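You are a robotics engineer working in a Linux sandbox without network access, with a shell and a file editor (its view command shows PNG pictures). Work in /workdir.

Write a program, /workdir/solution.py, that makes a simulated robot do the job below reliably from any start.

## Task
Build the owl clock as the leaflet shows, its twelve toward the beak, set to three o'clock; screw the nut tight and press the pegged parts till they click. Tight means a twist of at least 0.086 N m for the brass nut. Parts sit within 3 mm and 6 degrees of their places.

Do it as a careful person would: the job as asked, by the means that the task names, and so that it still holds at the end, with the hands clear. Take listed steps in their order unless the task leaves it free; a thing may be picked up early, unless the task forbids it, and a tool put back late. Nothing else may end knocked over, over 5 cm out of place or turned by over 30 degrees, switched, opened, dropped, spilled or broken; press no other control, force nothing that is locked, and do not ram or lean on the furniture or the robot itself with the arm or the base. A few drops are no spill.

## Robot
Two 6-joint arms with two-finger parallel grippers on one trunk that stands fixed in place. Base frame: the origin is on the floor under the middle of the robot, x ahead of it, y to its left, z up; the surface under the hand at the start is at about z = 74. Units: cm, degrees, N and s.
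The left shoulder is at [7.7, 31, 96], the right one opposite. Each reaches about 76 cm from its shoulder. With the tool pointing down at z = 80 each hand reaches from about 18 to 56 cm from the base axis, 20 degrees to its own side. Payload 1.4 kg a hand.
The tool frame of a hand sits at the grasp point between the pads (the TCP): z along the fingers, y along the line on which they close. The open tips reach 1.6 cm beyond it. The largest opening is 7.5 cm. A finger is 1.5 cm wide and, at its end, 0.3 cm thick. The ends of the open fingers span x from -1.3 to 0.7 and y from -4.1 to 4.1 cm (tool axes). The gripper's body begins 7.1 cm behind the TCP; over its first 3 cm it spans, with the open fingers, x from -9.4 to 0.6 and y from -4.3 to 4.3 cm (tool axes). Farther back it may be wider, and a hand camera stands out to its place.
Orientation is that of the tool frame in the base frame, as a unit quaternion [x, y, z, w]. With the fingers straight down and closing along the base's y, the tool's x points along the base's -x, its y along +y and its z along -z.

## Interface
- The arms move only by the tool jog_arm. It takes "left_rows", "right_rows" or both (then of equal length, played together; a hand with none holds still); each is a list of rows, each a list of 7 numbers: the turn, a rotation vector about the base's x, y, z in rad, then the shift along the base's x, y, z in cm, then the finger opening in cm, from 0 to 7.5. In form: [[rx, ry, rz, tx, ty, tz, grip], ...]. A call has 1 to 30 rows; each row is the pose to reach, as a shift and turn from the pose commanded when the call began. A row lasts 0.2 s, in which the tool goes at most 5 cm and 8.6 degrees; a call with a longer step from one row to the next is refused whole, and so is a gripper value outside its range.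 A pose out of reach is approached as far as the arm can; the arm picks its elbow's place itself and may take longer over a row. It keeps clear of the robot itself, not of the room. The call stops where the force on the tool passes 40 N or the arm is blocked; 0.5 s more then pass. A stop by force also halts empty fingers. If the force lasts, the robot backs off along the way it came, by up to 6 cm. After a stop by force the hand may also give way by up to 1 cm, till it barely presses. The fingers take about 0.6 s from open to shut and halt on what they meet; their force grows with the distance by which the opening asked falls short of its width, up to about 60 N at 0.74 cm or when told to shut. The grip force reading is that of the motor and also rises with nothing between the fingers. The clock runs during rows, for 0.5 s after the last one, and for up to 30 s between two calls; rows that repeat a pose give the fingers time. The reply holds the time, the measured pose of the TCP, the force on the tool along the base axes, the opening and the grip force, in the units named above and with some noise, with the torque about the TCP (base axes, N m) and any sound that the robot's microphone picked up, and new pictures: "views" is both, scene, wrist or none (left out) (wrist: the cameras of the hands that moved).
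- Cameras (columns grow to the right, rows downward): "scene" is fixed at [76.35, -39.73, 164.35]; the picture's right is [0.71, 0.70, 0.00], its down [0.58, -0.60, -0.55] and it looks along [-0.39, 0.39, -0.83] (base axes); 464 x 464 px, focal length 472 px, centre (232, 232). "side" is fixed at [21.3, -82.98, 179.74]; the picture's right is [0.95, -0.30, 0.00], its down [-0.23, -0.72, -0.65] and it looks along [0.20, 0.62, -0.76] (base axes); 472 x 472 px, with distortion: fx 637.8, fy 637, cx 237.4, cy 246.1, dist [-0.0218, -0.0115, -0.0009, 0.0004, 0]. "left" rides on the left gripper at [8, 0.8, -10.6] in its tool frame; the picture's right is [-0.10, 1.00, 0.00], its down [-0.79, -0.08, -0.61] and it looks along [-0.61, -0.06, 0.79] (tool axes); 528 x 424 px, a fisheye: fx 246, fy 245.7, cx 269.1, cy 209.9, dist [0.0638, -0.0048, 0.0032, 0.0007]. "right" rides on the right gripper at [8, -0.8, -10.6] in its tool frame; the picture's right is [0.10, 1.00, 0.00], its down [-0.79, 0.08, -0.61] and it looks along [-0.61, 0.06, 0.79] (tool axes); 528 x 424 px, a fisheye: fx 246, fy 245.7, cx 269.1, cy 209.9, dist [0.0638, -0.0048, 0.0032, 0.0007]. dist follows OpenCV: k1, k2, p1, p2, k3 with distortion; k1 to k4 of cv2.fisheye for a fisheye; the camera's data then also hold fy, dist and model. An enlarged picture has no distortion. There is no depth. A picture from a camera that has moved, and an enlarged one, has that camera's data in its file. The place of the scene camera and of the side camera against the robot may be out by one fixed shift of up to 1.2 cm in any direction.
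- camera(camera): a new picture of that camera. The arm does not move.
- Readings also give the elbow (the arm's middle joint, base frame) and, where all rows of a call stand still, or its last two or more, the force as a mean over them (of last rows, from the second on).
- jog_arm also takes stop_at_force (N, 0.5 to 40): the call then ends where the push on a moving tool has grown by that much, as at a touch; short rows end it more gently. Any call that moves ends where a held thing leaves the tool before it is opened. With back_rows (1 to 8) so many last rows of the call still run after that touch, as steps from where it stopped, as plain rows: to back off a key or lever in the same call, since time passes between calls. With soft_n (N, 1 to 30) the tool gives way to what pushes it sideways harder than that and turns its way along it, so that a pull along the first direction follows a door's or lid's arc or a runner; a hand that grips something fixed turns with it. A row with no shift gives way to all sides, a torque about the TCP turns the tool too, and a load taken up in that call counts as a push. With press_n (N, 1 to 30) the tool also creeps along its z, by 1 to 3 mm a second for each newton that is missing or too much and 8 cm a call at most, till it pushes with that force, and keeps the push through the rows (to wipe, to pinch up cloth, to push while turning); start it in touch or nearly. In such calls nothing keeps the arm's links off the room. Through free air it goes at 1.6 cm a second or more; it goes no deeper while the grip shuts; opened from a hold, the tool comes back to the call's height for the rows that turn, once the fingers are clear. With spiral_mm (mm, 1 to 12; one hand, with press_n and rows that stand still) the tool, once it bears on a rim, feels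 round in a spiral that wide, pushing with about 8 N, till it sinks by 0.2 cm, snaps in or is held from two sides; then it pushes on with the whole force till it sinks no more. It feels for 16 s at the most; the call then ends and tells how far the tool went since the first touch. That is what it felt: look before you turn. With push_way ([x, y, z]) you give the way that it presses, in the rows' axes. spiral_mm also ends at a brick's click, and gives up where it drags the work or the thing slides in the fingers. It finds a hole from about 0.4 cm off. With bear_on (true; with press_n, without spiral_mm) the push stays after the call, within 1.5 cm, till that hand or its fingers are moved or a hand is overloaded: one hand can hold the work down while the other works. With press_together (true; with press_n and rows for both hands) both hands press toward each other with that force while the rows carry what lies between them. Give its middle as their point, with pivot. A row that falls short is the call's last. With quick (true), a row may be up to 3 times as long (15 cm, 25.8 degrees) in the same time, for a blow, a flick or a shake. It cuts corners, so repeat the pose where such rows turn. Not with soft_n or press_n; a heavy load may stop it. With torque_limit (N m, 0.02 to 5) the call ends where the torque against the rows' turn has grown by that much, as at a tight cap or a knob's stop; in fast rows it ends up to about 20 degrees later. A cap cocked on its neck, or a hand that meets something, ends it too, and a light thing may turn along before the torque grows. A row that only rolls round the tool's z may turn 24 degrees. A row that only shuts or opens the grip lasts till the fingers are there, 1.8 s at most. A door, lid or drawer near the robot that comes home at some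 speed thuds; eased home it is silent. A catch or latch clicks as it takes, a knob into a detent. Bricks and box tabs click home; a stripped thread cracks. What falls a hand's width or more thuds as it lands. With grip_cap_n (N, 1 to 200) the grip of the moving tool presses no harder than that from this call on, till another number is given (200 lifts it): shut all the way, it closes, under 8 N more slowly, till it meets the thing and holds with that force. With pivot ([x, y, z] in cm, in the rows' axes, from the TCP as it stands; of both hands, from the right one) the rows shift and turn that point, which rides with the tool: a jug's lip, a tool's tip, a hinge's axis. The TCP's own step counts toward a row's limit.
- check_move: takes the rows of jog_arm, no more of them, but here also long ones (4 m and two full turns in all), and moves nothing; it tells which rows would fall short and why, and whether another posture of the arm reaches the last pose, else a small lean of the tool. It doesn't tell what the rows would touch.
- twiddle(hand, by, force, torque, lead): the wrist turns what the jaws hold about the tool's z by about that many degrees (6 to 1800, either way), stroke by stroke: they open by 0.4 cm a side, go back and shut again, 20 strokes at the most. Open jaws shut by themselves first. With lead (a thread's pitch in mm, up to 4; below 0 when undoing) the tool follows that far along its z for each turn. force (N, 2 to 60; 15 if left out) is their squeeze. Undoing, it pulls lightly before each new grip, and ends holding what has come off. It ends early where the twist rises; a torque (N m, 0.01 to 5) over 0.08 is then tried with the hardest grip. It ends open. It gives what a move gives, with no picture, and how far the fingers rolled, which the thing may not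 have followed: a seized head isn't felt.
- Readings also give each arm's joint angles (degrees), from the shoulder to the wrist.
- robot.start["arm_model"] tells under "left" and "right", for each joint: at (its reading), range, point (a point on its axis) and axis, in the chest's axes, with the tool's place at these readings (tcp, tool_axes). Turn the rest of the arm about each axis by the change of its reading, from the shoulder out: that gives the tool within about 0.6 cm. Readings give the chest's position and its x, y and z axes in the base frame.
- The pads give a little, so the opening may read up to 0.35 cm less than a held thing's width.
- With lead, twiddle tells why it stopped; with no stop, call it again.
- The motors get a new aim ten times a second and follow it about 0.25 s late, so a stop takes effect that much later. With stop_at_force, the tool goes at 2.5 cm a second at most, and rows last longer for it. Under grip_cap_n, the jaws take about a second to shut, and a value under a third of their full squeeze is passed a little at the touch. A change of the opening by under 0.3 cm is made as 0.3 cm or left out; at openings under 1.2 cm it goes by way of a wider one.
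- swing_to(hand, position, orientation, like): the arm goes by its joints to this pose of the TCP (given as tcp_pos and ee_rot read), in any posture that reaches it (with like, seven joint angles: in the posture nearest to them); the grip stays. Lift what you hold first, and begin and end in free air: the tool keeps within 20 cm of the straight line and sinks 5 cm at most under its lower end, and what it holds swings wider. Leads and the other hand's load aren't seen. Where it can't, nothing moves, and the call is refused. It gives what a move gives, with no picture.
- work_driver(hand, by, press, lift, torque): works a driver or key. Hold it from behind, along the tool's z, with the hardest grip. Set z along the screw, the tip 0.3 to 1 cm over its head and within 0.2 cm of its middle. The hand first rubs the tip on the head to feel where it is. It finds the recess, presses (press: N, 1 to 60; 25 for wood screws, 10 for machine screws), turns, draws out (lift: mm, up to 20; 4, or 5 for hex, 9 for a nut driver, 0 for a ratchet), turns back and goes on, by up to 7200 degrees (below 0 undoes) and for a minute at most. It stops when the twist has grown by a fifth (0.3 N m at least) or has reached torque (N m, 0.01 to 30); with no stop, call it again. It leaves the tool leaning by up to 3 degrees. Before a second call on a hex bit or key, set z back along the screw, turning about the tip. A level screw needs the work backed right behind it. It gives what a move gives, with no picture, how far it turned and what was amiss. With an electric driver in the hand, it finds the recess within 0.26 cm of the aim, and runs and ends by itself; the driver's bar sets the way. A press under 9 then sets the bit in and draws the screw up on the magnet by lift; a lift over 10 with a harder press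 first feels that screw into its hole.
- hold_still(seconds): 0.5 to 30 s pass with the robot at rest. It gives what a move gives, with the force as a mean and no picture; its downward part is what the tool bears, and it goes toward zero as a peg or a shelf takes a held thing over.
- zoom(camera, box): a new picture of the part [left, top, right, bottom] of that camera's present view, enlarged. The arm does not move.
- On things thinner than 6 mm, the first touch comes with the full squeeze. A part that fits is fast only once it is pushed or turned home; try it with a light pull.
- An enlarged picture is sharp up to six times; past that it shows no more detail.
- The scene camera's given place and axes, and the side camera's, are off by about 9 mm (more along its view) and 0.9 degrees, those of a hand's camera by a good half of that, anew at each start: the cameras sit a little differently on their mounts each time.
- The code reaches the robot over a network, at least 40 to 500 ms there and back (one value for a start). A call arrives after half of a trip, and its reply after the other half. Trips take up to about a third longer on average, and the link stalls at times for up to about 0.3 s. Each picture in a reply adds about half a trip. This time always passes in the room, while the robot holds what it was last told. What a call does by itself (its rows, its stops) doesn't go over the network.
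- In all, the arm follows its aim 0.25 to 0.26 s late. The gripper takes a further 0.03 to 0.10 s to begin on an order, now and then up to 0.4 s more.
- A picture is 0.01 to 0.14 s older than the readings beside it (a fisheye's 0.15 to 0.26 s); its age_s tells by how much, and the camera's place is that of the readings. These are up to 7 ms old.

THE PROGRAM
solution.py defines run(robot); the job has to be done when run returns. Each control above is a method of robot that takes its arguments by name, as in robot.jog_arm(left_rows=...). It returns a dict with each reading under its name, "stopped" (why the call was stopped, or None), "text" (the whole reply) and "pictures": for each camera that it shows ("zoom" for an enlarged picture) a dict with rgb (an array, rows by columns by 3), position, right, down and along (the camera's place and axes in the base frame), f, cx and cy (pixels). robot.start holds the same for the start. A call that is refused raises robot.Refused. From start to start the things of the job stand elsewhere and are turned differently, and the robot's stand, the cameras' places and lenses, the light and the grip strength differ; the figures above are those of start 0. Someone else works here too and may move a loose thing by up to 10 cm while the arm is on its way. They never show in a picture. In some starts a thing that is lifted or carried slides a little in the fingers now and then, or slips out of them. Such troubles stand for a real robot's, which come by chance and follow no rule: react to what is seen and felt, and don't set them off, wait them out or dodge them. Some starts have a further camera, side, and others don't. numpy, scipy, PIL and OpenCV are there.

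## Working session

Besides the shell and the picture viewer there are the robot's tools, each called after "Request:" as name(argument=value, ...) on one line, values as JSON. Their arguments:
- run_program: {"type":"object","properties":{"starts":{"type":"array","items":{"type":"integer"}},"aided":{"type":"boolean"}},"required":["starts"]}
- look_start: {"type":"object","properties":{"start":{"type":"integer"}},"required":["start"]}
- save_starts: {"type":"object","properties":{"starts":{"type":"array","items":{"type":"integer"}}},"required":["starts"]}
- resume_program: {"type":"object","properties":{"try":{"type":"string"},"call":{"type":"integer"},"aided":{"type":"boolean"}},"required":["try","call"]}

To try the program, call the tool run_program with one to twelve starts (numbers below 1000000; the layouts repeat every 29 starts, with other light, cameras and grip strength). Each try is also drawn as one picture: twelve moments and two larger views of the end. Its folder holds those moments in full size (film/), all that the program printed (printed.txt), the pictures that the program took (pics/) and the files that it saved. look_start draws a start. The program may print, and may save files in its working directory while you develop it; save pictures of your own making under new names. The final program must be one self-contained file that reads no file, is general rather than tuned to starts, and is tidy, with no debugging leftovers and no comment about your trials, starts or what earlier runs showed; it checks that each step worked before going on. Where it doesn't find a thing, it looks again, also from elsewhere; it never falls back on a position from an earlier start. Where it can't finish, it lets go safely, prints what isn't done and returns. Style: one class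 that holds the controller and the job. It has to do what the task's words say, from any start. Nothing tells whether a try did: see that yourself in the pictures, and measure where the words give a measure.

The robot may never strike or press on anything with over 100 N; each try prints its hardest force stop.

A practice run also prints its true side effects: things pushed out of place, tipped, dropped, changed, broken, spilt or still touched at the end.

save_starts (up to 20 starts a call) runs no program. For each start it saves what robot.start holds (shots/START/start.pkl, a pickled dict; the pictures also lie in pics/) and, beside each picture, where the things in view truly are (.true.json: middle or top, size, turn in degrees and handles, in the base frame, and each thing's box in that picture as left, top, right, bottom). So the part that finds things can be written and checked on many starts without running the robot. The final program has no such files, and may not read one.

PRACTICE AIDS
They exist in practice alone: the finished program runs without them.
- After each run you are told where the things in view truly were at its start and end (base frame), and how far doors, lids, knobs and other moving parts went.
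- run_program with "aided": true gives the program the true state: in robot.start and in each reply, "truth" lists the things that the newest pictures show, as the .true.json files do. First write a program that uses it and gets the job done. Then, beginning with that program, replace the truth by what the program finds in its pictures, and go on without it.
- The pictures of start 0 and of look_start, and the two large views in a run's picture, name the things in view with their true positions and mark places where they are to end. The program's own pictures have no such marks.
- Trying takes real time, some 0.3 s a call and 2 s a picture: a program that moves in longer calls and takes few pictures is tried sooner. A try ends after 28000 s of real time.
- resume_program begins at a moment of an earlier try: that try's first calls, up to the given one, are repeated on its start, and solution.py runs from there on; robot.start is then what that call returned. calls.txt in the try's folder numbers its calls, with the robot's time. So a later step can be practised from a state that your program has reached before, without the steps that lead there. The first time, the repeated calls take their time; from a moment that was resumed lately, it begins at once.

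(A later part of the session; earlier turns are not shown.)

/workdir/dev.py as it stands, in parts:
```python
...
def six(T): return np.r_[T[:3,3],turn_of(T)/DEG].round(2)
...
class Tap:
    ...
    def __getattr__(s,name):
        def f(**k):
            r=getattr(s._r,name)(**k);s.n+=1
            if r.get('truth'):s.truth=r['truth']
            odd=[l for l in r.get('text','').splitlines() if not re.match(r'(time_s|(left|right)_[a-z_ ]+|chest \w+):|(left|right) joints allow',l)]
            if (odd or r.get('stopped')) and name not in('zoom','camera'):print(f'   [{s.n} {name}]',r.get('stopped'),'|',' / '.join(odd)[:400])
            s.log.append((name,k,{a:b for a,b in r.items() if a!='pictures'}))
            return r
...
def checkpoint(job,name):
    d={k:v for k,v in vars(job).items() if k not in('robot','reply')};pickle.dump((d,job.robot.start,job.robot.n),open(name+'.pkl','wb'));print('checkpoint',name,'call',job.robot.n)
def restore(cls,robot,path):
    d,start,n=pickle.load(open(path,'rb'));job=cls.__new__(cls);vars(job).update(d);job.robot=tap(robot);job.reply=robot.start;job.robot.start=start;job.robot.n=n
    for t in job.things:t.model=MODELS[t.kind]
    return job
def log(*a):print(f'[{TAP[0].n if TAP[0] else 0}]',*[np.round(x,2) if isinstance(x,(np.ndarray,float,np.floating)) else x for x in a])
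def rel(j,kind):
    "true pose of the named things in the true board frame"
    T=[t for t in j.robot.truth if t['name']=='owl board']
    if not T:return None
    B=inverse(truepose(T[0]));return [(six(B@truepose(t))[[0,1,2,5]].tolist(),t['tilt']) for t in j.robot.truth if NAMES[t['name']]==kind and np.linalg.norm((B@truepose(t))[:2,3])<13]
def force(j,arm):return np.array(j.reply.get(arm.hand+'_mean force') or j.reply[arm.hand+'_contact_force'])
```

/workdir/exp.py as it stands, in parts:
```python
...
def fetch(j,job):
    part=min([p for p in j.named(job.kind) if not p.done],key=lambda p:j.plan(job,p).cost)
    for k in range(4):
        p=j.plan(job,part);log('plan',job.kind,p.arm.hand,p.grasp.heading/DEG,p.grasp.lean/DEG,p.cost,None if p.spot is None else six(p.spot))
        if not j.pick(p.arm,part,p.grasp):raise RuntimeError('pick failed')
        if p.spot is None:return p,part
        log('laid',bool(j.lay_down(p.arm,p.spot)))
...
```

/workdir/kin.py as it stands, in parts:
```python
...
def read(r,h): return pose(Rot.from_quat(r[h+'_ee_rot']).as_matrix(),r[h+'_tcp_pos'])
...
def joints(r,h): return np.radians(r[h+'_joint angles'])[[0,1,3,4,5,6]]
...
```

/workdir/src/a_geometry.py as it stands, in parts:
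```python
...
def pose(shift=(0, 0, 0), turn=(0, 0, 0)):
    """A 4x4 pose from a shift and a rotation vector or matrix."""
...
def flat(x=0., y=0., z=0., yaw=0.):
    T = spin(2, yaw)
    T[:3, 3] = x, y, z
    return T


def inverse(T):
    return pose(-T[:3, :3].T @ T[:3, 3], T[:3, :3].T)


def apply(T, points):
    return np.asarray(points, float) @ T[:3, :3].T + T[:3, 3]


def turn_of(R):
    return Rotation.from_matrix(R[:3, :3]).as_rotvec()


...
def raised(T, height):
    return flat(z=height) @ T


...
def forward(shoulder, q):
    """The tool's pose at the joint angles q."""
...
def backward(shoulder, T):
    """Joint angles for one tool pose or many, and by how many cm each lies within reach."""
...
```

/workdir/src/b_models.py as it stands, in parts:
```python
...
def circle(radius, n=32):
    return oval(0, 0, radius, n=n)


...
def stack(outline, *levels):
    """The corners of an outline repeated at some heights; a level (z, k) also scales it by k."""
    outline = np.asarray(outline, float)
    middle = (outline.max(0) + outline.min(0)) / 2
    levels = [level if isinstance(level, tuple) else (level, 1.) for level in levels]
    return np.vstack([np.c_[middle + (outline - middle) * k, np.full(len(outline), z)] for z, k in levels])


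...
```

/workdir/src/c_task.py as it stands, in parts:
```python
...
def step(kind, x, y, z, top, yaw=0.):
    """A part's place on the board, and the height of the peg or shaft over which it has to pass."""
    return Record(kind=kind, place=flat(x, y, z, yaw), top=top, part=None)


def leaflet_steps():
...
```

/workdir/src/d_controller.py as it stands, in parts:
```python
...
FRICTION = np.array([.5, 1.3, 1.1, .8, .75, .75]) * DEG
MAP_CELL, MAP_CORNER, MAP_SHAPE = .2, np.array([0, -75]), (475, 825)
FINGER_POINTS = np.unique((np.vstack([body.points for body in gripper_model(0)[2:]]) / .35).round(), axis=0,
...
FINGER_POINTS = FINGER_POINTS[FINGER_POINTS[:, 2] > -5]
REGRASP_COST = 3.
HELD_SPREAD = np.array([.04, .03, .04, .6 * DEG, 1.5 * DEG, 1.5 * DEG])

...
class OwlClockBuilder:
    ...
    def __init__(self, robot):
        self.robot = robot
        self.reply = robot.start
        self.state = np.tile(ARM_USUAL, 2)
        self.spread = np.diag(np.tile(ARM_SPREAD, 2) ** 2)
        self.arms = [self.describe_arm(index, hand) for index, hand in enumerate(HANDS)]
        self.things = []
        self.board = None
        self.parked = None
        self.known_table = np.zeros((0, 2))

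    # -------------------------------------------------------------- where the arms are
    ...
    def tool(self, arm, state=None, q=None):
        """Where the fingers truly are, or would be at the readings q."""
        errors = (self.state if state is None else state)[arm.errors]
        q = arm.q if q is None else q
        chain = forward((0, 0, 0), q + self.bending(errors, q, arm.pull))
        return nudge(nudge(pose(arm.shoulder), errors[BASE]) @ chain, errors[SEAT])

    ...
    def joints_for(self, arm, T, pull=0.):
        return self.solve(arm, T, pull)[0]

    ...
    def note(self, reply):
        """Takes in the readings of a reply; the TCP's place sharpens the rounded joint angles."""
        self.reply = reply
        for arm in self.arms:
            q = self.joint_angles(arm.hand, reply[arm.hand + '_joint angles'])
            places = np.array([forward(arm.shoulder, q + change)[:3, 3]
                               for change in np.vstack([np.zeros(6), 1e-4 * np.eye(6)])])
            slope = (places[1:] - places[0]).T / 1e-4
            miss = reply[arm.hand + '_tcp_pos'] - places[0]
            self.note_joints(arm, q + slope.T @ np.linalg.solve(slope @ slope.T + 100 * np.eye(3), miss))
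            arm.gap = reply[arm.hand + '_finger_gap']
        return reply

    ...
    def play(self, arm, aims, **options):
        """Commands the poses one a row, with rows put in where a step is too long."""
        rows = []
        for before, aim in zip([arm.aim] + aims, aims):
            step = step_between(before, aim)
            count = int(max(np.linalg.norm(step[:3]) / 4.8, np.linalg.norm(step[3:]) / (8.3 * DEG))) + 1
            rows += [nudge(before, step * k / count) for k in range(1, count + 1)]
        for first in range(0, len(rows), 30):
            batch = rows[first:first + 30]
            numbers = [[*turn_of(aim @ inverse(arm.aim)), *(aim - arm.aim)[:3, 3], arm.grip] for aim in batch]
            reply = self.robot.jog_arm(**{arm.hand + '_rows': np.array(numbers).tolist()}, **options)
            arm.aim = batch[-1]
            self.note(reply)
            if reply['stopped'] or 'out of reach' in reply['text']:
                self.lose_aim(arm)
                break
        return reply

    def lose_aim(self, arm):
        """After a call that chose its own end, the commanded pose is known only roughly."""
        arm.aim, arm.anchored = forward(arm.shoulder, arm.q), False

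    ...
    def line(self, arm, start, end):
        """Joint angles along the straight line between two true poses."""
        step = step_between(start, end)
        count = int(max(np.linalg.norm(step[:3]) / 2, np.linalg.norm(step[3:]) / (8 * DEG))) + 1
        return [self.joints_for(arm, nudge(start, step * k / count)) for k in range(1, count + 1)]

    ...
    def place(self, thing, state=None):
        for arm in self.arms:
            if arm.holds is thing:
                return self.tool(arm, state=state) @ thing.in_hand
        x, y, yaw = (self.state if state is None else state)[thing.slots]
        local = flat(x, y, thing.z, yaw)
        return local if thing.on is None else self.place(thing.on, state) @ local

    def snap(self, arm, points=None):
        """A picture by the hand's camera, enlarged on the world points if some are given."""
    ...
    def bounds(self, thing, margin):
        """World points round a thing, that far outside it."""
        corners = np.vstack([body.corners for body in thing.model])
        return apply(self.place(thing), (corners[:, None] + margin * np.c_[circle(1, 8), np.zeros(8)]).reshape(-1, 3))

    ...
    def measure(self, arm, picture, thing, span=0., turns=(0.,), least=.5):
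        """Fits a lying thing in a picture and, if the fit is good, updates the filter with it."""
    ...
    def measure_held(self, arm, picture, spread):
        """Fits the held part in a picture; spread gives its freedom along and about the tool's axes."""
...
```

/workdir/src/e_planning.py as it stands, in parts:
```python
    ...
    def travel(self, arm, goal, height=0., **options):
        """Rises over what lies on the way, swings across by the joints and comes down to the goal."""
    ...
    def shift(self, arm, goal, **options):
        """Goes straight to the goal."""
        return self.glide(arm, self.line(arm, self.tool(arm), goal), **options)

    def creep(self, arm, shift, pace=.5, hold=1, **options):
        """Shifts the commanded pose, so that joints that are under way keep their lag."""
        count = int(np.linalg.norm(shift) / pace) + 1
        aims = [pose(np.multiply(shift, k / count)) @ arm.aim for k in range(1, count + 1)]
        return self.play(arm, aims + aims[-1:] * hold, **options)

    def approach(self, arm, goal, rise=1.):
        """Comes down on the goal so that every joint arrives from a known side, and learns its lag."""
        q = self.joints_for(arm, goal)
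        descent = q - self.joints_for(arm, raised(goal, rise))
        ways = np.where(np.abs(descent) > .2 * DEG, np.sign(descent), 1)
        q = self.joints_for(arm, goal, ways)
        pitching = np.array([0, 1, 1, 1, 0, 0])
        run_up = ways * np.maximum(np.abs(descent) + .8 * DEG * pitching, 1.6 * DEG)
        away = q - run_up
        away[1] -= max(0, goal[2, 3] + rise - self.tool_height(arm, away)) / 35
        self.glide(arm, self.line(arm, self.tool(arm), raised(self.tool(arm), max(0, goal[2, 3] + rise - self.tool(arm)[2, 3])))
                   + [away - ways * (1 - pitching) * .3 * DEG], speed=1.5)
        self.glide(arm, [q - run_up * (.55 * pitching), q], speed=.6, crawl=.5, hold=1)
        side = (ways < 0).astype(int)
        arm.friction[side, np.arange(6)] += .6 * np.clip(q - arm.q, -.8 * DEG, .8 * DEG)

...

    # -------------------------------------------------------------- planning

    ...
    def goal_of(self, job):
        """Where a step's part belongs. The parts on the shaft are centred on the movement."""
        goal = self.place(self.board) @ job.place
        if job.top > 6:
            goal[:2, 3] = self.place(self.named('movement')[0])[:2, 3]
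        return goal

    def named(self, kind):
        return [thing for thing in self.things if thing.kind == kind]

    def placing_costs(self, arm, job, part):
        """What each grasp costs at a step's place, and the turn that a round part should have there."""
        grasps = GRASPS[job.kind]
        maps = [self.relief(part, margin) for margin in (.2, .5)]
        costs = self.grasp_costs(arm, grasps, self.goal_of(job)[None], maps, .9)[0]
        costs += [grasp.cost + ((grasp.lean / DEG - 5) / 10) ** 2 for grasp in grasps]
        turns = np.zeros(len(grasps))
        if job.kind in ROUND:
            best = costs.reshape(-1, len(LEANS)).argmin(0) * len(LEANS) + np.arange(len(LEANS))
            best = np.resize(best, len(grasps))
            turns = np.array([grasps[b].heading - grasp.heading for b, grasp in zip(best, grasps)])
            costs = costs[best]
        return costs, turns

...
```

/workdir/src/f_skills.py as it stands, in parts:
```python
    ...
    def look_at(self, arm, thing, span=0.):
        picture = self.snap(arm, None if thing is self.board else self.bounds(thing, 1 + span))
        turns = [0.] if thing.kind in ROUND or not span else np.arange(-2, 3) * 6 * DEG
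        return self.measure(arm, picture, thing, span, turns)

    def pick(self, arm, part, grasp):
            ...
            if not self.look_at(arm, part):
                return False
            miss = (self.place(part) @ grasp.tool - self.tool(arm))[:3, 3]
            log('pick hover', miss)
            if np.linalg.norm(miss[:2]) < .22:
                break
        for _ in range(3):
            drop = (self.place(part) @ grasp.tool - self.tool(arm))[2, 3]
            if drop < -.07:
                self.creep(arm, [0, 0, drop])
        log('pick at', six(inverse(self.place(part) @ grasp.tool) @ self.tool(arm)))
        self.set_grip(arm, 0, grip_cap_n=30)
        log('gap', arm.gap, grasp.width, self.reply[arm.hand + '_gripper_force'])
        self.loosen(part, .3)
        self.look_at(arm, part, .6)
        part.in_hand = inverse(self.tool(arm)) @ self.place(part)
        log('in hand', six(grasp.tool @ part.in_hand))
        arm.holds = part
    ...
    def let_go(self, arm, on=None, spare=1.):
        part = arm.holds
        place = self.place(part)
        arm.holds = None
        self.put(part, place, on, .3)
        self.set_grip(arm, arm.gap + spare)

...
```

```bash
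cd /workdir
python3 - <<'E'
p='src/e_planning.py';s=open(p).read()
a=s.index('    def approach(self');b=s.index('    # -------------------------------------------------------------- planning')
s=s[:a]+'''    # -------------------------------------------------------------- fine moves

    def play_joints(self, arm, aims, **options):
        return self.play(arm, [forward(arm.shoulder, q) for q in aims], **options)

    def approach(self, arm, goal, learning=.5):
        """Backs off upward and comes to the goal with every joint arriving from its usual side."""
        side = (WAYS < 0).astype(int), np.arange(6)
        q = self.joints_for(arm, goal, WAYS)
        end = q + arm.friction[side]
        away = end - WAYS * (RUN_UP + 2 * FRICTION)
        rising = np.where([0, 1, 1, 0, 0, 0], away, backward(arm.shoulder, arm.aim)[0])
        self.play_joints(arm, [rising, away, away, *np.linspace(end - WAYS * RUN_UP, end, 6), end, end - WAYS * EASE])
        arm.friction[side] += learning * np.clip(q - arm.q, -.8 * DEG, .8 * DEG)

    def slopes(self, arm):
        """How the tool shifts and turns in the world as each joint turns."""
        here = self.tool(arm)
        moved = [self.tool(arm, q=arm.q + change) for change in 1e-4 * np.eye(6)]
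        return np.array([np.r_[(T - here)[:3, 3], turn_of(T @ inverse(here))] for T in moved]).T / 1e-4

    def miss(self, arm, goal):
        """The world shift and turn by which the held part falls short of a goal."""
        here = self.place(arm.holds)
        return np.r_[(goal - here)[:3, 3], turn_of(goal @ inverse(here))]

    def landing_miss(self, arm, goal):
        """The miss that will be left when the shoulder alone has brought the part down to the goal."""
        miss, arc = self.miss(arm, goal), self.slopes(arm)[:, 1]
        return miss - arc * miss[2] / arc[2]

    def dip(self, arm, depth):
        """Lowers the tool by the shoulder alone, while friction holds the other joints."""
        rest = backward(arm.shoulder, arm.aim)[0]
        end = rest.copy()
        end[1] = arm.q[1] + arm.friction[0, 1] - depth / self.slopes(arm)[2, 1]
        return self.play_joints(arm, [*np.linspace(rest, end, 7)[1:], end])

    def push(self, arm, force):
        """Presses straight down: each motor is set off from its joint by the torque that it has to give."""
        torques = -force * self.slopes(arm)[2] / 100
        lead = np.where(WAYS > 0, *arm.friction) * [.4, 1, 1, 1, .4, .4]
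        start, end = backward(arm.shoulder, arm.aim)[0], arm.q + lead + torques / STIFFNESS
        return self.play_joints(arm, [*np.linspace(start, end, 5)[1:], end])

    def relax(self, arm):
        """Takes the push off."""
        return self.play_joints(arm, np.linspace(backward(arm.shoulder, arm.aim)[0], arm.q, 5)[1:])

'''+s[b:]
open(p,'w').write(s)
p='src/d_controller.py';s=open(p).read()
s=s.replace("MAP_CELL, MAP_CORNER","""STIFFNESS = np.array([80, 80, 80, 10, 10, 10])
WAYS, RUN_UP, EASE = np.array([1, 1, 1, -1, 1, 1]), 3 * DEG, FRICTION * [.4, .6, .6, .6, .4, .6]
MAP_CELL, MAP_CORNER""",1)
s=s.replace("""            self.note(reply)
            if reply['stopped'] or""","""            self.note(reply)
            if reply['stopped'] or""")
s=s.replace("""        self.reply = reply
        for arm in self.arms:
            q = self.joint_angles""","""        self.reply = reply
        self.sounds += [line for line in reply['text'].splitlines() if line.startswith('heard')]
        for arm in self.arms:
            q = self.joint_angles""")
s=s.replace("""        self.parked = None
""","""        self.parked = None
        self.sounds = []
""",1)
open(p,'w').write(s)
E
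cat >> src/f_skills.py <<'E'

    # -------------------------------------------------------------- fitting a part

    def look_at_work(self, arm, job):
        """Measures the board and the held part over its place. Returns whether both were seen."""
        part, base = arm.holds, self.named('movement')[0] if job.top > 6 else self.board
        seen = self.measure(arm, self.snap(arm), self.board)
        picture = self.snap(arm, np.vstack([self.bounds(part, 1), apply(self.goal_of(job), stack(circle(2.5), 0))]))
        held = self.measure_held(arm, picture, HELD_SPREAD)
        near = self.measure(arm, picture, base)
        log('  look', [fit and round(float(fit.score), 2) for fit in (seen, held, near)])
        return bool(held and (seen or near))

    def line_up(self, arm, job, turn, offset):
        """Brings the held part just over its peg, so that a dip will land it there."""
        def mouth():
            goal = self.goal_of(job) @ flat(yaw=turn)
            return flat(*offset, job.top - job.place[2, 3]) @ goal

        fresh = False
        for count in range(16):
            arc = self.slopes(arm)[:3, 1]
            self.approach(arm, pose(arc * HOVER / arc[2]) @ mouth() @ inverse(arm.holds.in_hand), 1 / (1.3 + count))
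            tolerance = .04 + .004 * count
            miss = np.linalg.norm(self.landing_miss(arm, mouth())[:2])
            if miss < tolerance or count == 0:
                if not self.look_at_work(arm, job):
                    return None
                miss = np.linalg.norm(self.landing_miss(arm, mouth())[:2])
                if miss < tolerance + .015:
                    break
        log('lined up', count, self.landing_miss(arm, mouth()) / UNITS, self.miss(arm, mouth())[2])
        return mouth()

    def thread_on(self, arm, job, turn):
        """Lowers the held part over its peg or shaft. Returns whether it went on."""
        part = arm.holds
        self.travel(arm, raised(self.goal_of(job) @ flat(yaw=turn), job.top - job.place[2, 3] + 2) @ inverse(part.in_hand), hold=1)
        if not self.look_at_work(arm, job):
            return False
        for attempt in range(8):
            offset = .025 * attempt * np.array([np.cos(2.4 * attempt), np.sin(2.4 * attempt)])
            mouth = self.line_up(arm, job, turn, offset)
            if mouth is None:
                return False
            self.dip(arm, .7 - self.miss(arm, mouth)[2])
            log('dipped', self.miss(arm, mouth) / UNITS)
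            if self.miss(arm, mouth)[2] > .22:
                return True
        return False

    def slide_down(self, arm, job):
        """Slides a part that is on its peg down to its seat. Returns how far above the seat it stays."""
        goal = self.goal_of(job)
        for attempt in range(6):
            miss = self.miss(arm, goal)
            self.shift(arm, pose(miss[:3] - [0, 0, .5]) @ self.tool(arm), speed=.4, hold=1)
            log('slid', self.miss(arm, goal)[:3], force(self, arm))
            if self.miss(arm, goal)[2] > -.3:
                break
        return -self.miss(arm, goal)[2]

    def press_home(self, arm, job, forces):
        """Presses harder and harder till it clicks."""
        self.sounds = []
        for newtons in forces:
            reply = self.push(arm, newtons)
            log('push', newtons, force(self, arm), self.miss(arm, self.goal_of(job))[:3] if arm.holds else '')
            if self.sounds or reply['stopped']:
                break
        self.relax(arm)
        return any('snap' in sound or 'click' in sound for sound in self.sounds)
E
python3 - <<'E'
p='/workdir/src/d_controller.py';s=open(p).read()
s=s.replace("REGRASP_COST = 3.","REGRASP_COST = 3.\nHOVER = .5")
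open(p,'w').write(s)
p='/workdir/dev.py';s=open(p).read()
s+='''UNITS=np.array([1,1,1,DEG,DEG,DEG])
'''
s=s.replace("(left|right)_[a-z_ ]+|chest","(left|right)_[a-z_ ]+|stops so far|chest")
open(p,'w').write(s)
E
cat > solution.py <<'E'
import sys
sys.path.insert(0,'/workdir')
from exp import *
def run(robot):
    j=restore(OwlClockBuilder,robot,'/workdir/runs/013_start0/cal.pkl');j.sounds=[]
    for n,job in enumerate(j.steps[:10]):
        p,part=fetch(j,job);arm=p.arm
        if not j.thread_on(arm,job,p.turn):log('FAILED');return
        j.slide_down(arm,job)
        ok=j.press_home(arm,job,(5,8,11,14,17,20) if job.kind!='movement' else (3,))
        j.let_go(arm,j.board);part.z=job.place[2,3];part.done=True
        j.shift(arm,raised(j.tool(arm),3),hold=1);j.measure(arm,j.snap(arm),j.board);f=j.look_at(arm,part,.5)
        log('DONE',job.kind,ok,f and f.score,six(inverse(j.place(j.board))@j.place(part)),rel(j,job.kind));checkpoint(j,f'step{n}')
E
```

```text
(no output)
```

Request:
resume_program(try="013_start0", call=50, aided=true)

```text
start 0: the program ran to its end; ended at 1318 s after 640 calls; force stops 0; side effects: none; picture: runs/018_start0/film.png
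truly, at the start (base frame, cm): owl board middle [42.3, 11.5, 75.4], turned -82.0 degrees; clock face middle [35.6, 58.2, 74.7], turned -36.0 degrees; eye disc middle [43.1, -7.9, 74.4], turned 108.0 degrees; eye disc middle [34.0, -17.5, 74.4], turned -165.0 degrees; clock movement middle [32.5, 40.9, 76.6], turned -1.0 degrees; brass nut middle [41.3, 44.9, 74.4], turned 159.0 degrees; hour hand middle [64.0, 26.0, 74.4], turned -113.0 degrees; minute hand middle [41.4, 31.7, 74.4], turned 53.0 degrees; centre cap middle [53.8, 44.8, 74.5], turned -7.0 degrees; owl wing middle [54.6, -8.1, 74.4], turned -112.0 degrees; owl pupil middle [64.0, -11.4, 74.7], turned 104.0 degrees; owl foot middle [60.0, -19.7, 74.5], turned 34.0 degrees; owl wing middle [46.9, -17.6, 74.4], turned -60.0 degrees; owl pupil middle [63.0, 5.2, 74.7], turned -121.0 degrees; owl foot middle [53.1, -27.2, 74.5], turned -144.0 degrees; owl beak middle [38.1, -36.2, 74.6], turned 2.0 degrees
truly, at the end (base frame, cm): owl board middle [42.3, 11.6, 75.4], turned -82.0 degrees; clock face middle [35.6, 58.2, 74.7], turned -36.0 degrees; eye disc middle [50.3, 9.0, 75.7], turned -54.0 degrees; eye disc middle [49.3, 16.2, 75.7], turned 172.0 degrees; clock movement middle [39.1, 11.1, 77.9], turned -82.0 degrees; brass nut middle [41.3, 44.9, 74.4], turned 159.0 degrees; hour hand middle [64.0, 26.0, 74.4], turned -113.0 degrees; minute hand middle [41.4, 31.7, 74.4], turned 53.0 degrees; centre cap middle [53.8, 44.8, 74.5], turned -7.0 degrees; owl wing middle [37.1, 19.7, 75.7], turned -82.0 degrees; owl pupil middle [49.3, 16.2, 76.8], turned -81.0 degrees; owl foot middle [29.5, 13.2, 75.7], turned -83.0 degrees; owl wing middle [39.5, 2.3, 75.7], turned -82.0 degrees; owl pupil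 middle [50.3, 9.0, 76.8], turned -155.0 degrees; owl foot middle [30.5, 6.5, 75.7], turned -83.0 degrees; owl beak middle [46.1, 12.1, 75.8], turned -83.0 degrees
0.19  0.27 -0.25 -0.58  0.5 ]
[545] gap 2.23 2.39 29.7
[546] in hand [0.14 0.58 0.07 1.31 0.33 0.25]
[548] lifted [0.14 0.56 0.06 0.07 0.64 0.26] 0.75
[554] laid True
[554] plan pupil left 0.0 8.0 0.09 None
[559] pick hover [-0.06  0.15 -1.38]
[562] pick at [ 0.29 -0.64 -0.14  1.24  0.2  -0.03]
[563] gap 2.27 2.39 29.1
[564] in hand [ 0.17 -0.    0.05  0.62 -0.23  0.11]
[566] lifted [ 0.17 -0.    0.05  0.62 -0.25  0.11] 0.67
[569]   look [0.87, 1.0, None]
[572]   look [0.83, 0.98, None]
[585]   look [0.83, 0.77, None]
[588]   look [0.83, 0.75, None]
[593]   look [0.84, 0.83, None]
[593] lined up 15 [ 0.13  0.01  0.   -0.3  -0.6   0.09] -0.39
[594] dipped [ 0.06  0.07  0.06 -0.17 -0.7   0.04]
[597]   look [0.83, 0.79, None]
[605]   look [0.83, 0.77, None]
[611]   look [0.85, 0.77, None]
[616]   look [0.83, 0.88, None]
[620]   look [0.82, 0.81, None]
[620] lined up 15 [ 0.17 -0.09  0.   -0.62 -0.7   0.04] -0.49
[621] dipped [ 0.12 -0.01  0.07 -0.54 -0.76  0.09]
[624]   look [0.83, 0.77, None]
[630]   look [0.83, 0.75, None]
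[634]   look [0.85, 0.77, None]
[638]   look [0.84, 0.73, None]
[642]   look [0.83, 0.75, None]
[642] lined up 10 [ 0.05  0.04  0.   -0.2  -0.61  0.12] -0.45
[643] dipped [-0.03 -0.02  0.54 -0.46 -0.74  0.14]
[644] slid [-0.06  0.09 -0.06] [-1.5 -0.4  5.9]
[645] push 5 [ 1.5 -0.5  9.5] [-0.01  0.1   0.01]
[646] push 8 [ 1.6  0.2 12.9] [-0.04 -0.    0.11]
[647] push 11 [ 0.   1.3 15.6] [-0.01  0.04  0.15]
[648] push 14 [ 2.4 -0.6 18.5] [0.01 0.12 0.23]
[649] push 17 [-4.6  2.4 19.5] [0.05 0.13 0.32]
   [650 jog_arm] None | heard: snap
[650] push 20 [-0.7  0.6 22.9] [0.08 0.14 0.51]
[655] DONE pupil True 0.82 [-3.58 11.51  2.1   0.    0.    0.01] [([-3.58, 11.52, 2.1, 1.0], 0), ([3.59, 11.52, 2.1, -73.0], 0)]
checkpoint step8 call 655
[655] plan movement left 90.0 8.0 0.09 None
[660] pick hover [-0.02 -0.07 -1.09]
[663] pick at [-0.23 -0.59  0.06  0.67 -0.29 -0.12]
[664] gap 5.12 5.1 27.7
[665] in hand [-0.01 -0.31  0.1  -0.4   0.77 -0.24]
[667] lifted [ 0.   -0.31  0.11 -0.74  0.58 -0.22] 0.8
[670]   look [0.93, 0.82, 0.82]
[673]   look [0.94, 0.8, 0.89]
[678]   look [0.94, 0.82, 0.88]
[682]   look [0.94, 0.8, 0.86]
[682] lined up 5 [-0.06  0.01  0.   -0.37 -0.79  0.03] -0.55
[683] dipped [ 0.08 -0.02  0.52 -0.57 -1.05 -0.18]
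[684] slid [ 0.06  0.   -0.08] [-2.3  1.6  5.7]
[685] push 3 [-1.3  2.   6.9] [ 0.04 -0.05 -0.05]
[690] DONE movement False 0.85 [0.02 0.14 1.2  0.   0.   0.05] [([0.05, 0.01, 1.3, 0.0], 0)]
checkpoint step9 call 690
```

```bash
cd /workdir && cat runs/018_start0/printed.txt | grep -v ' look ' | cut -c1-200 | head -150
```

```text
[50] plan wing right 90.0 8.0 0.09 None
[55] pick hover [ 0.22  0.18 -1.28]
[57] pick hover [ 0.12  0.39 -1.31]
[59] pick hover [-0.03  0.15 -1.41]
[62] pick at [-0.58 -0.15  0.03  0.15 -1.07 -0.27]
[63] gap 3.51 3.53 25.8
[64] in hand [-0.03 -0.68 -0.03 -1.21  0.27 -1.16]
[66] lifted [-0.03 -0.66 -0.06 -1.18  0.19 -1.23] 0.86
[81] lined up 7 [ 0.03  0.06  0.    0.61 -0.51 -0.06] -0.58
[82] dipped [ 0.03  0.07  0.59  0.68 -0.62  0.04]
[83] slid [ 0.06 -0.09 -0.07] [3.8 1.4 9.8]
[84] push 5 [1.6 3.7 8.9] [-0.    0.05  0.01]
[85] push 8 [-0.4  0.7 12.7] [0.03 0.06 0.06]
   [86 jog_arm] None | heard: snap
[86] push 11 [ 3.5  3.6 16.5] [0.03 0.06 0.21]
[91] DONE wing True 0.64 [8.8  0.72 1.2  0.   0.   0.36] [([8.72, 0.7, 1.2, 0.0], 0)]
checkpoint step0 call 91
[91] plan wing right 90.0 24.0 3.89 [ 36.  -6.  74.   0.   0. -40.]
[95] pick hover [ 0.01  0.29 -1.36]
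[97] pick hover [ 0.13 -0.14 -1.18]
[99] pick at [-0.32  0.65  0.08 -0.87 -0.82  0.28]
[100] gap 3.46 3.53 25.4
[101] in hand [ 0.02 -0.45  0.1  -0.74 -0.23  1.25]
[103] lifted [ 0.02 -0.42  0.08 -0.88 -0.36  1.27] 0.78
[109] laid True
[109] plan wing left 90.0 8.0 0.09 None
[114] pick hover [ 0.09 -0.24 -1.32]
[116] pick hover [-0.03 -0.13 -1.2 ]
[118] pick at [ 0.02 -0.08 -0.02  0.14  0.04  0.07]
[119] gap 3.46 3.53 26.3
[120] in hand [-0.01 -0.07 -0.04  0.15  0.64 -0.66]
[122] lifted [-0.01 -0.06 -0.06  0.39  0.81 -0.63] 0.96
[132] lined up 2 [-0.04 -0.02  0.   -0.27 -0.89 -0.09] -0.49
[133] dipped [ 0.08 -0.03  0.8  -0.43 -1.27 -0.1 ]
[134] slid [ 0.07 -0.01 -0.05] [-3.2  0.2  5.8]
[135] push 5 [1.9 0.5 9.5] [ 0.09  0.02 -0.04]
[136] push 8 [-0.3  0.8 12.8] [ 0.11 -0.02  0.05]
[137] push 11 [ 0.2  0.2 15.1] [0.12 0.03 0.11]
   [138 jog_arm] None | heard: snap
[138] push 14 [-1.8  0.6 17.7] [ 0.15 -0.03  0.2 ]
[143] DONE wing True 0.53 [-8.84  0.76  1.2   0.    0.    0.2 ] [([-8.84, 0.74, 1.2, 0.0], 0), ([8.72, 0.7, 1.2, 0.0], 0)]
checkpoint step1 call 143
[143] plan foot right 180.0 8.0 0.09 None
[148] pick hover [-0.22  0.1  -1.58]
[150] pick hover [-0.08 -0.04 -1.35]
[153] pick at [-0.41 -0.21  0.12  0.51 -0.63 -0.24]
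[154] gap 2.79 2.88 29.6
[155] in hand [ 0.47 -0.02  0.11 -0.04 -0.74  0.6 ]
[157] lifted [ 0.46 -0.02  0.1  -0.29 -1.14  0.96] 0.98
[171] lined up 6 [-0.02 -0.01 -0.    0.38 -0.12 -0.13] -0.4
[172] dipped [ 0.06  0.08  0.69  0.76 -0.46 -0.18]
[173] slid [ 0.15 -0.02 -0.17] [-3.2 -4.7  6.3]
[174] push 5 [0.7 0.8 9.1] [ 0.12  0.03 -0.14]
[175] push 8 [ 1.3  2.9 13.1] [ 0.17 -0.01 -0.06]
[176] push 11 [-0.7 -0.4 12.8] [ 0.19 -0.   -0.01]
   [177 jog_arm] None | heard: snap
[177] push 14 [-3.7 -4.9 18.2] [0.2  0.08 0.15]
[182] DONE foot True 1.0 [ 3.37 -8.1   1.2   0.    0.   -0.85] [([3.32, -8.08, 1.2, -1.0], 0)]
checkpoint step2 call 182
[182] plan foot right 0.0 24.0 3.66 [ 54. -20.  74.   0.   0. 100.]
[186] pick hover [ 0.05  0.14 -1.21]
[188] pick at [ 0.1  -0.1   0.01 -0.07  0.12  0.09]
[189] gap 2.75 2.88 30.1
[190] in hand [-0.13 -0.02  0.03  0.13  0.3   0.54]
[192] lifted [-0.12 -0.04  0.02  0.18  0.7  -0.13] 0.94
[198] laid True
[198] plan foot right 180.0 8.0 0.09 None
[203] pick hover [-0.15  0.05 -1.2 ]
[206] pick at [-0.04  0.53  0.08 -1.19  0.27  0.06]
[207] gap 2.77 2.88 29.1
[208] in hand [ 0.11 -0.02  0.14  0.37  0.38  1.07]
[210] lifted [ 0.09 -0.03  0.11  0.22 -0.34  1.7 ] 0.9
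[230] lined up 11 [-0.09  0.03  0.    0.47 -0.15  0.06] -0.49
[231] dipped [ 0.    0.1   0.54  0.76 -0.6  -0.14]
[232] slid [ 0.11 -0.01 -0.2 ] [-1.9 -2.4  5.3]
[233] push 5 [1.3 2.8 8.4] [ 0.06  0.02 -0.12]
[234] push 8 [ 0.1  0.8 12.5] [ 0.13 -0.02 -0.04]
   [235 jog_arm] None | heard: snap
[235] push 11 [ 2.6  4.7 17.1] [0.06 0.08 0.11]
[240] DONE foot True 1.0 [-3.41 -8.11  1.2   0.    0.   -0.77] [([-3.44, -8.04, 1.2, -1.0], 0), ([3.32, -8.08, 1.2, -1.0], 0)]
checkpoint step3 call 240
[240] plan beak right 64.3 0.0 3.52 [ 36. -10.  74.   0.   0. -40.]
[244] pick hover [ 0.11 -0.01 -1.32]
[246] pick at [-0.2  -0.4   0.14  0.54 -0.25 -0.18]
[247] gap 2.46 2.49 27.8
[248] in hand [-0.07 -0.11  0.2  -0.1   0.09 -0.07]
[250] lifted [-0.07 -0.1   0.19  0.78 -0.26 -0.11] 0.96
[256] laid True
[256] plan beak left 64.3 8.0 0.09 None
[261] pick hover [-0.08  0.16 -1.8 ]
[263] pick at [-0.04 -0.65 -0.03  1.3  -0.22 -0.01]
[264] gap 2.44 2.49 28.6
[265] in hand [-0.08 -0.13 -0.05  0.41  1.35  3.18]
[267] lifted [-0.07 -0.11 -0.07  0.98  0.84  3.33] 0.99
[282] lined up 7 [-0.07  0.02  0.   -0.16 -0.63  0.51] -0.4
[283] dipped [-0.   -0.08  0.54 -0.25 -0.91  0.47]
[284] slid [-0.04 -0.01 -0.  ] [-3.9  0.6  6.2]
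[285] push 5 [-2.   0.8  7.5] [-0.01  0.05  0.06]
[286] push 8 [-0.9  1.1 11.3] [0.04 0.04 0.14]
   [287 jog_arm] None | heard: snap
[287] push 11 [ 0.5  1.1 15. ] [ 0.05 -0.02  0.32]
[292] DONE beak True 1.0 [ 0.01  8.32  1.2   0.    0.   -1.15] [([-0.06, 8.3, 1.2, -1.0], 0)]
checkpoint step4 call 292
[292] plan eye left 315.0 0.0 1.07 None
[296] pick hover [-0.05 -0.15 -1.33]
[298] pick at [ 0.09 -0.32  0.04  0.9   0.36  0.02]
[299] gap 5.04 5.2 28.9
[300] in hand [-0.04  0.04  0.06  0.2  -0.68  0.08]
[302] lifted [-0.03  0.05  0.08  0.58 -0.91  0.09] 0.75
[329] lined up 15 [ 0.23 -0.14  0.   -0.41 -0.79 -0.02] -0.61
[330] dipped [ 0.23 -0.16  0.04 -0.48 -0.72 -0.  ]
[352] lined up 15 [ 0.03 -0.12  0.   -0.33 -0.6  -0.04] -0.58
[353] dipped [ 0.09 -0.12  0.07 -0.42 -0.78 -0.  ]
[385] lined up 15 [ 0.04 -0.09  0.    0.95 -0.6  -0.02] -0.92
[386] dipped [-0.01 -0.01  0.41  0.97 -0.78  0.02]
[387] slid [-0.06  0.11 -0.02] [ 0.4 -1.9  5. ]
[388] push 5 [-3.1  2.2  8.4] [-0.    0.18  0.1 ]
[389] push 8 [ 4.7 -2.5 12.7] [-0.03  0.15  0.16]
[390] push 11 [ 1.4 -0.9 15.1] [-0.01  0.12  0.25]
[391] push 14 [-2.9  0.9 17.8] [0.03 0.13 0.35]
[392] push 17 [ 1.  -0.4 20.8] [0.03 0.15 0.42]
[393] push 20 [-0.2 -0.6 24.2] [0.11 0.14 0.54]
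[398] DONE eye False 0.89 [ 3.53 11.5   1.2   0.    0.   30.08] [([3.59, 11.52, 1.2, 28.0], 0)]
checkpoint step5 call 398
[398] plan eye left 105.0 16.0 3.01 None
[402] pick hover [ 0.13 -0.03 -1.58]
[405] pick at [-0.49 -0.06  0.15  0.06 -1.14 -0.07]
[406] gap 4.89 5.2 28.1
[407] in hand [ 0.17 -0.57  0.03 -1.09 -0.21  0.04]
[409] lifted [ 0.18 -0.56  0.04 -0.88 -0.37  0.04] 0.66
[440] lined up 15 [-0.26 -0.05 -0.   -0.07 -0.52 -0.01] -0.37
[441] dipped [-0.23 -0.03  0.04 -0.12 -0.44  0.05]
[456] lined up 8 [ 0.03 -0.07  0.   -0.2  -0.62  0.1 ] -0.5
[457] dipped [-0.11  0.    0.52 -0.11 -0.69  0.02]
[458] slid [-0.08  0.04  0.07] [-0.8 -0.8  5.1]
[459] push 5 [-1.5  1.1  9.1] [-0.04 -0.03  0.15]
[460] push 8 [ 0.7 -0.3 13. ] [-0.03 -0.05  0.24]
[461] push 11 [-0.4  0.5 16.4] [-0.01 -0.01  0.29]
[462] push 14 [ 0.6  1.  18.9] [ 0.01 -0.05  0.36]
[463] push 17 [-4.2  1.  21.7] [ 0.04 -0.04  0.44]
[464] push 20 [-4.5  1.2 24.2] [0.05 0.01 0.52]
[469] DONE eye False 0.89 [  -3.64   11.52    1.2    -0.     -0.   -105.09] [([3.59, 11.52, 1.2, 28.0], 0), ([-3.68, 11.54, 1.2, -106.0], 0)]
checkpoint step6 call 469
[469] plan pupil left 105.0 39.0 4.71 [ 54.  26.  74.   0.   0. 180.]
[473] pick hover [-0.05  0.1  -1.81]
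[475] pick at [-0.15 -0.08  0.08  0.19 -0.28  0.03]
[476] gap 2.23 2.39 28.4
[477] in hand [ 0.14 -0.49 -0.11 -1.01 -0.02  0.13]
[479] lifted [ 0.13 -0.52 -0.11  0.61  0.76  0.12] 0.73
[485] laid True
```

View /workdir/runs/018_start0/film.png

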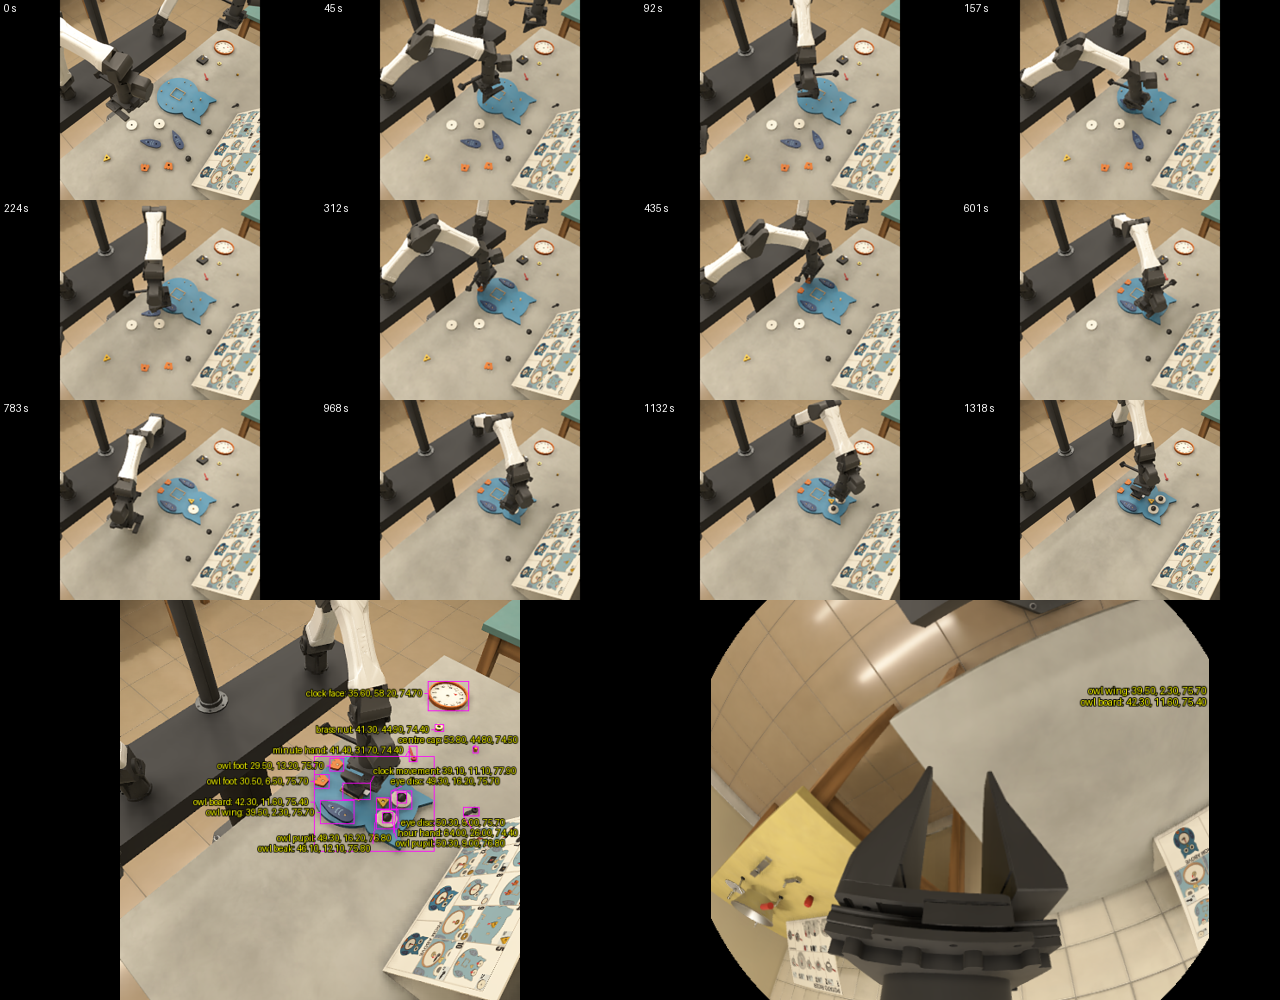

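```bash
cd /workdir
ls -la --time-style=full-iso runs/018_start0/*.pkl | awk '{print $7,$9}'; ls runs/018_start0/pics | wc -l; sed -n '/^\[485\]/,/^\[554\]/p' runs/018_start0/printed.txt | cut -c1-170 | head -50; tail -5 runs/018_start0/calls.txt | cut -c1-200
```

```text
07:35:32.450602824 runs/018_start0/step0.pkl
07:37:06.142598616 runs/018_start0/step1.pkl
07:38:23.022595164 runs/018_start0/step2.pkl
07:40:25.131709681 runs/018_start0/step3.pkl
07:42:15.726584713 runs/018_start0/step4.pkl
07:46:27.042573427 runs/018_start0/step5.pkl
07:49:18.354565733 runs/018_start0/step6.pkl
07:51:34.902559601 runs/018_start0/step7.pkl
07:56:02.758547572 runs/018_start0/step8.pkl
07:57:01.370544940 runs/018_start0/step9.pkl
448
[485] laid True
[485] plan pupil left 75.0 8.0 0.09 None
[489] pick hover [ 0.3  -0.04 -1.22]
[491] pick hover [ 0.06 -0.15 -1.39]
[494] pick at [ 0.19  0.65 -0.05 -1.25  0.33  0.1 ]
[495] gap 2.25 2.39 29.7
[496] in hand [ 0.04  0.13  0.1   0.35 -0.58 -0.31]
[498] lifted [ 0.05  0.14  0.08 -0.35 -0.47 -0.31] 0.84
[501]   look [0.85, 1.0, None]
[504]   look [0.86, 0.98, None]
[509]   look [0.87, 0.98, None]
[518]   look [0.92, 1.0, None]
[524]   look [0.91, 0.98, None]
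[527]   look [0.89, 1.0, None]
[527] lined up 15 [ 0.03  0.01  0.   -0.19 -0.52 -0.02] -0.41
[528] dipped [-0.05  0.01  0.3  -0.29 -0.6   0.05]
[529] slid [-0.05  0.05 -0.1 ] [-3.4  0.5  5.8]
[530] push 5 [-0.8  0.9  7.7] [-0.09  0.04 -0.02]
[531] push 8 [-1.4  0.1 11.5] [-0.08  0.01  0.05]
   [532 jog_arm] None | heard: snap
[532] push 11 [-7.7  3.4 14.3] [-0.02  0.06  0.27]
[537] DONE pupil True 0.78 [  3.63  11.52   2.1    0.     0.   -75.04] [([3.59, 11.52, 2.1, -73.0], 0)]
checkpoint step7 call 537
[537] plan pupil right 255.0 39.0 4.72 [42. -4. 74.  0.  0. 60.]
[542] pick hover [-0.13 -0.08 -1.67]
[544] pick at [-0.18  0.19  0.27 -0.25 -0.58  0.5 ]
[545] gap 2.23 2.39 29.7
[546] in hand [0.14 0.58 0.07 1.31 0.33 0.25]
[548] lifted [0.14 0.56 0.06 0.07 0.64 0.26] 0.75
[554] laid True
686 1314.5 s jog_arm
687 1315.6 s jog_arm
688 1317.5 s jog_arm
689 1317.7 s camera
690 1318.2 s zoom
```

```bash
cd /workdir && python3 - <<'E'
p='src/e_planning.py';s=open(p).read()
s=s.replace("""        arm.friction[side] += learning""","""        log('    approach', (q - arm.q) / DEG, (goal - self.tool(arm))[:3, 3])
        arm.friction[side] += learning""")
s=s.replace("""        costs += [grasp.cost + ((grasp.lean / DEG - 5) / 10) ** 2 for grasp in grasps]
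""","""        costs += [grasp.cost + ((grasp.lean / DEG - 5) / 10) ** 2 for grasp in grasps]
        if job.kind == 'nut':
            costs += [np.inf if grasp.lean else 0 for grasp in grasps]
""")
open(p,'w').write(s)
p='src/f_skills.py';s=open(p).read()
s=s.replace("""            if drop < -.07:
                self.creep(arm, [0, 0, drop])""","""            if drop < -.07:
                self.shift(arm, self.place(part) @ grasp.tool, speed=.5, hold=1)""")
s=s.replace("tolerance = .04 + .004 * count","tolerance = job.slack * (.4 + .04 * count)")
s=s.replace("if miss < tolerance + .015:","if miss < 1.3 * tolerance:")
open(p,'w').write(s)
p='src/c_task.py';s=open(p).read()
s=s.replace("top=top, part=None)","top=top, part=None,\n                  slack=dict(movement=.2, face=.25, nut=.2).get(kind, .11))")
open(p,'w').write(s)
E
cat > solution.py <<'E'
import sys
sys.path.insert(0,'/workdir')
from exp import *
def run(robot):
    j=restore(OwlClockBuilder,robot,'/workdir/runs/018_start0/step9.pkl');j.steps=leaflet_steps()
    for n,job in list(enumerate(j.steps))[10:12]:
        p,part=fetch(j,job);arm=p.arm;checkpoint(j,f'held{n}')
        if not j.thread_on(arm,job,p.turn):log('FAILED');return
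        j.slide_down(arm,job);j.look_at_work(arm,job);log(j.miss(arm,j.goal_of(job))/UNITS,rel(j,job.kind))
        if job.kind=='nut':break
        j.let_go(arm,j.board);part.z=job.place[2,3];part.done=True
        j.shift(arm,raised(j.tool(arm),3),hold=1);j.measure(arm,j.snap(arm),j.board);f=j.look_at(arm,part,.5)
        log('DONE',job.kind,f and f.score,six(inverse(j.place(j.board))@j.place(part)),rel(j,job.kind),rel(j,'movement'));checkpoint(j,f'step{n}')
    j.p=p;checkpoint(j,'nuton')
    for k in range(3):
        r=j.robot.twiddle(hand=arm.hand,by=360,force=15,lead=2,torque=.11);j.note(r);j.lose_aim(arm)
        j.snap(arm,j.bounds(part,1));log(six(inverse(j.place(j.board))@j.tool(arm)),arm.q/DEG,arm.gap,rel(j,'nut'),rel(j,'face'),rel(j,'movement'))
    print(r['text'])
E
```

```text
(no output)
```

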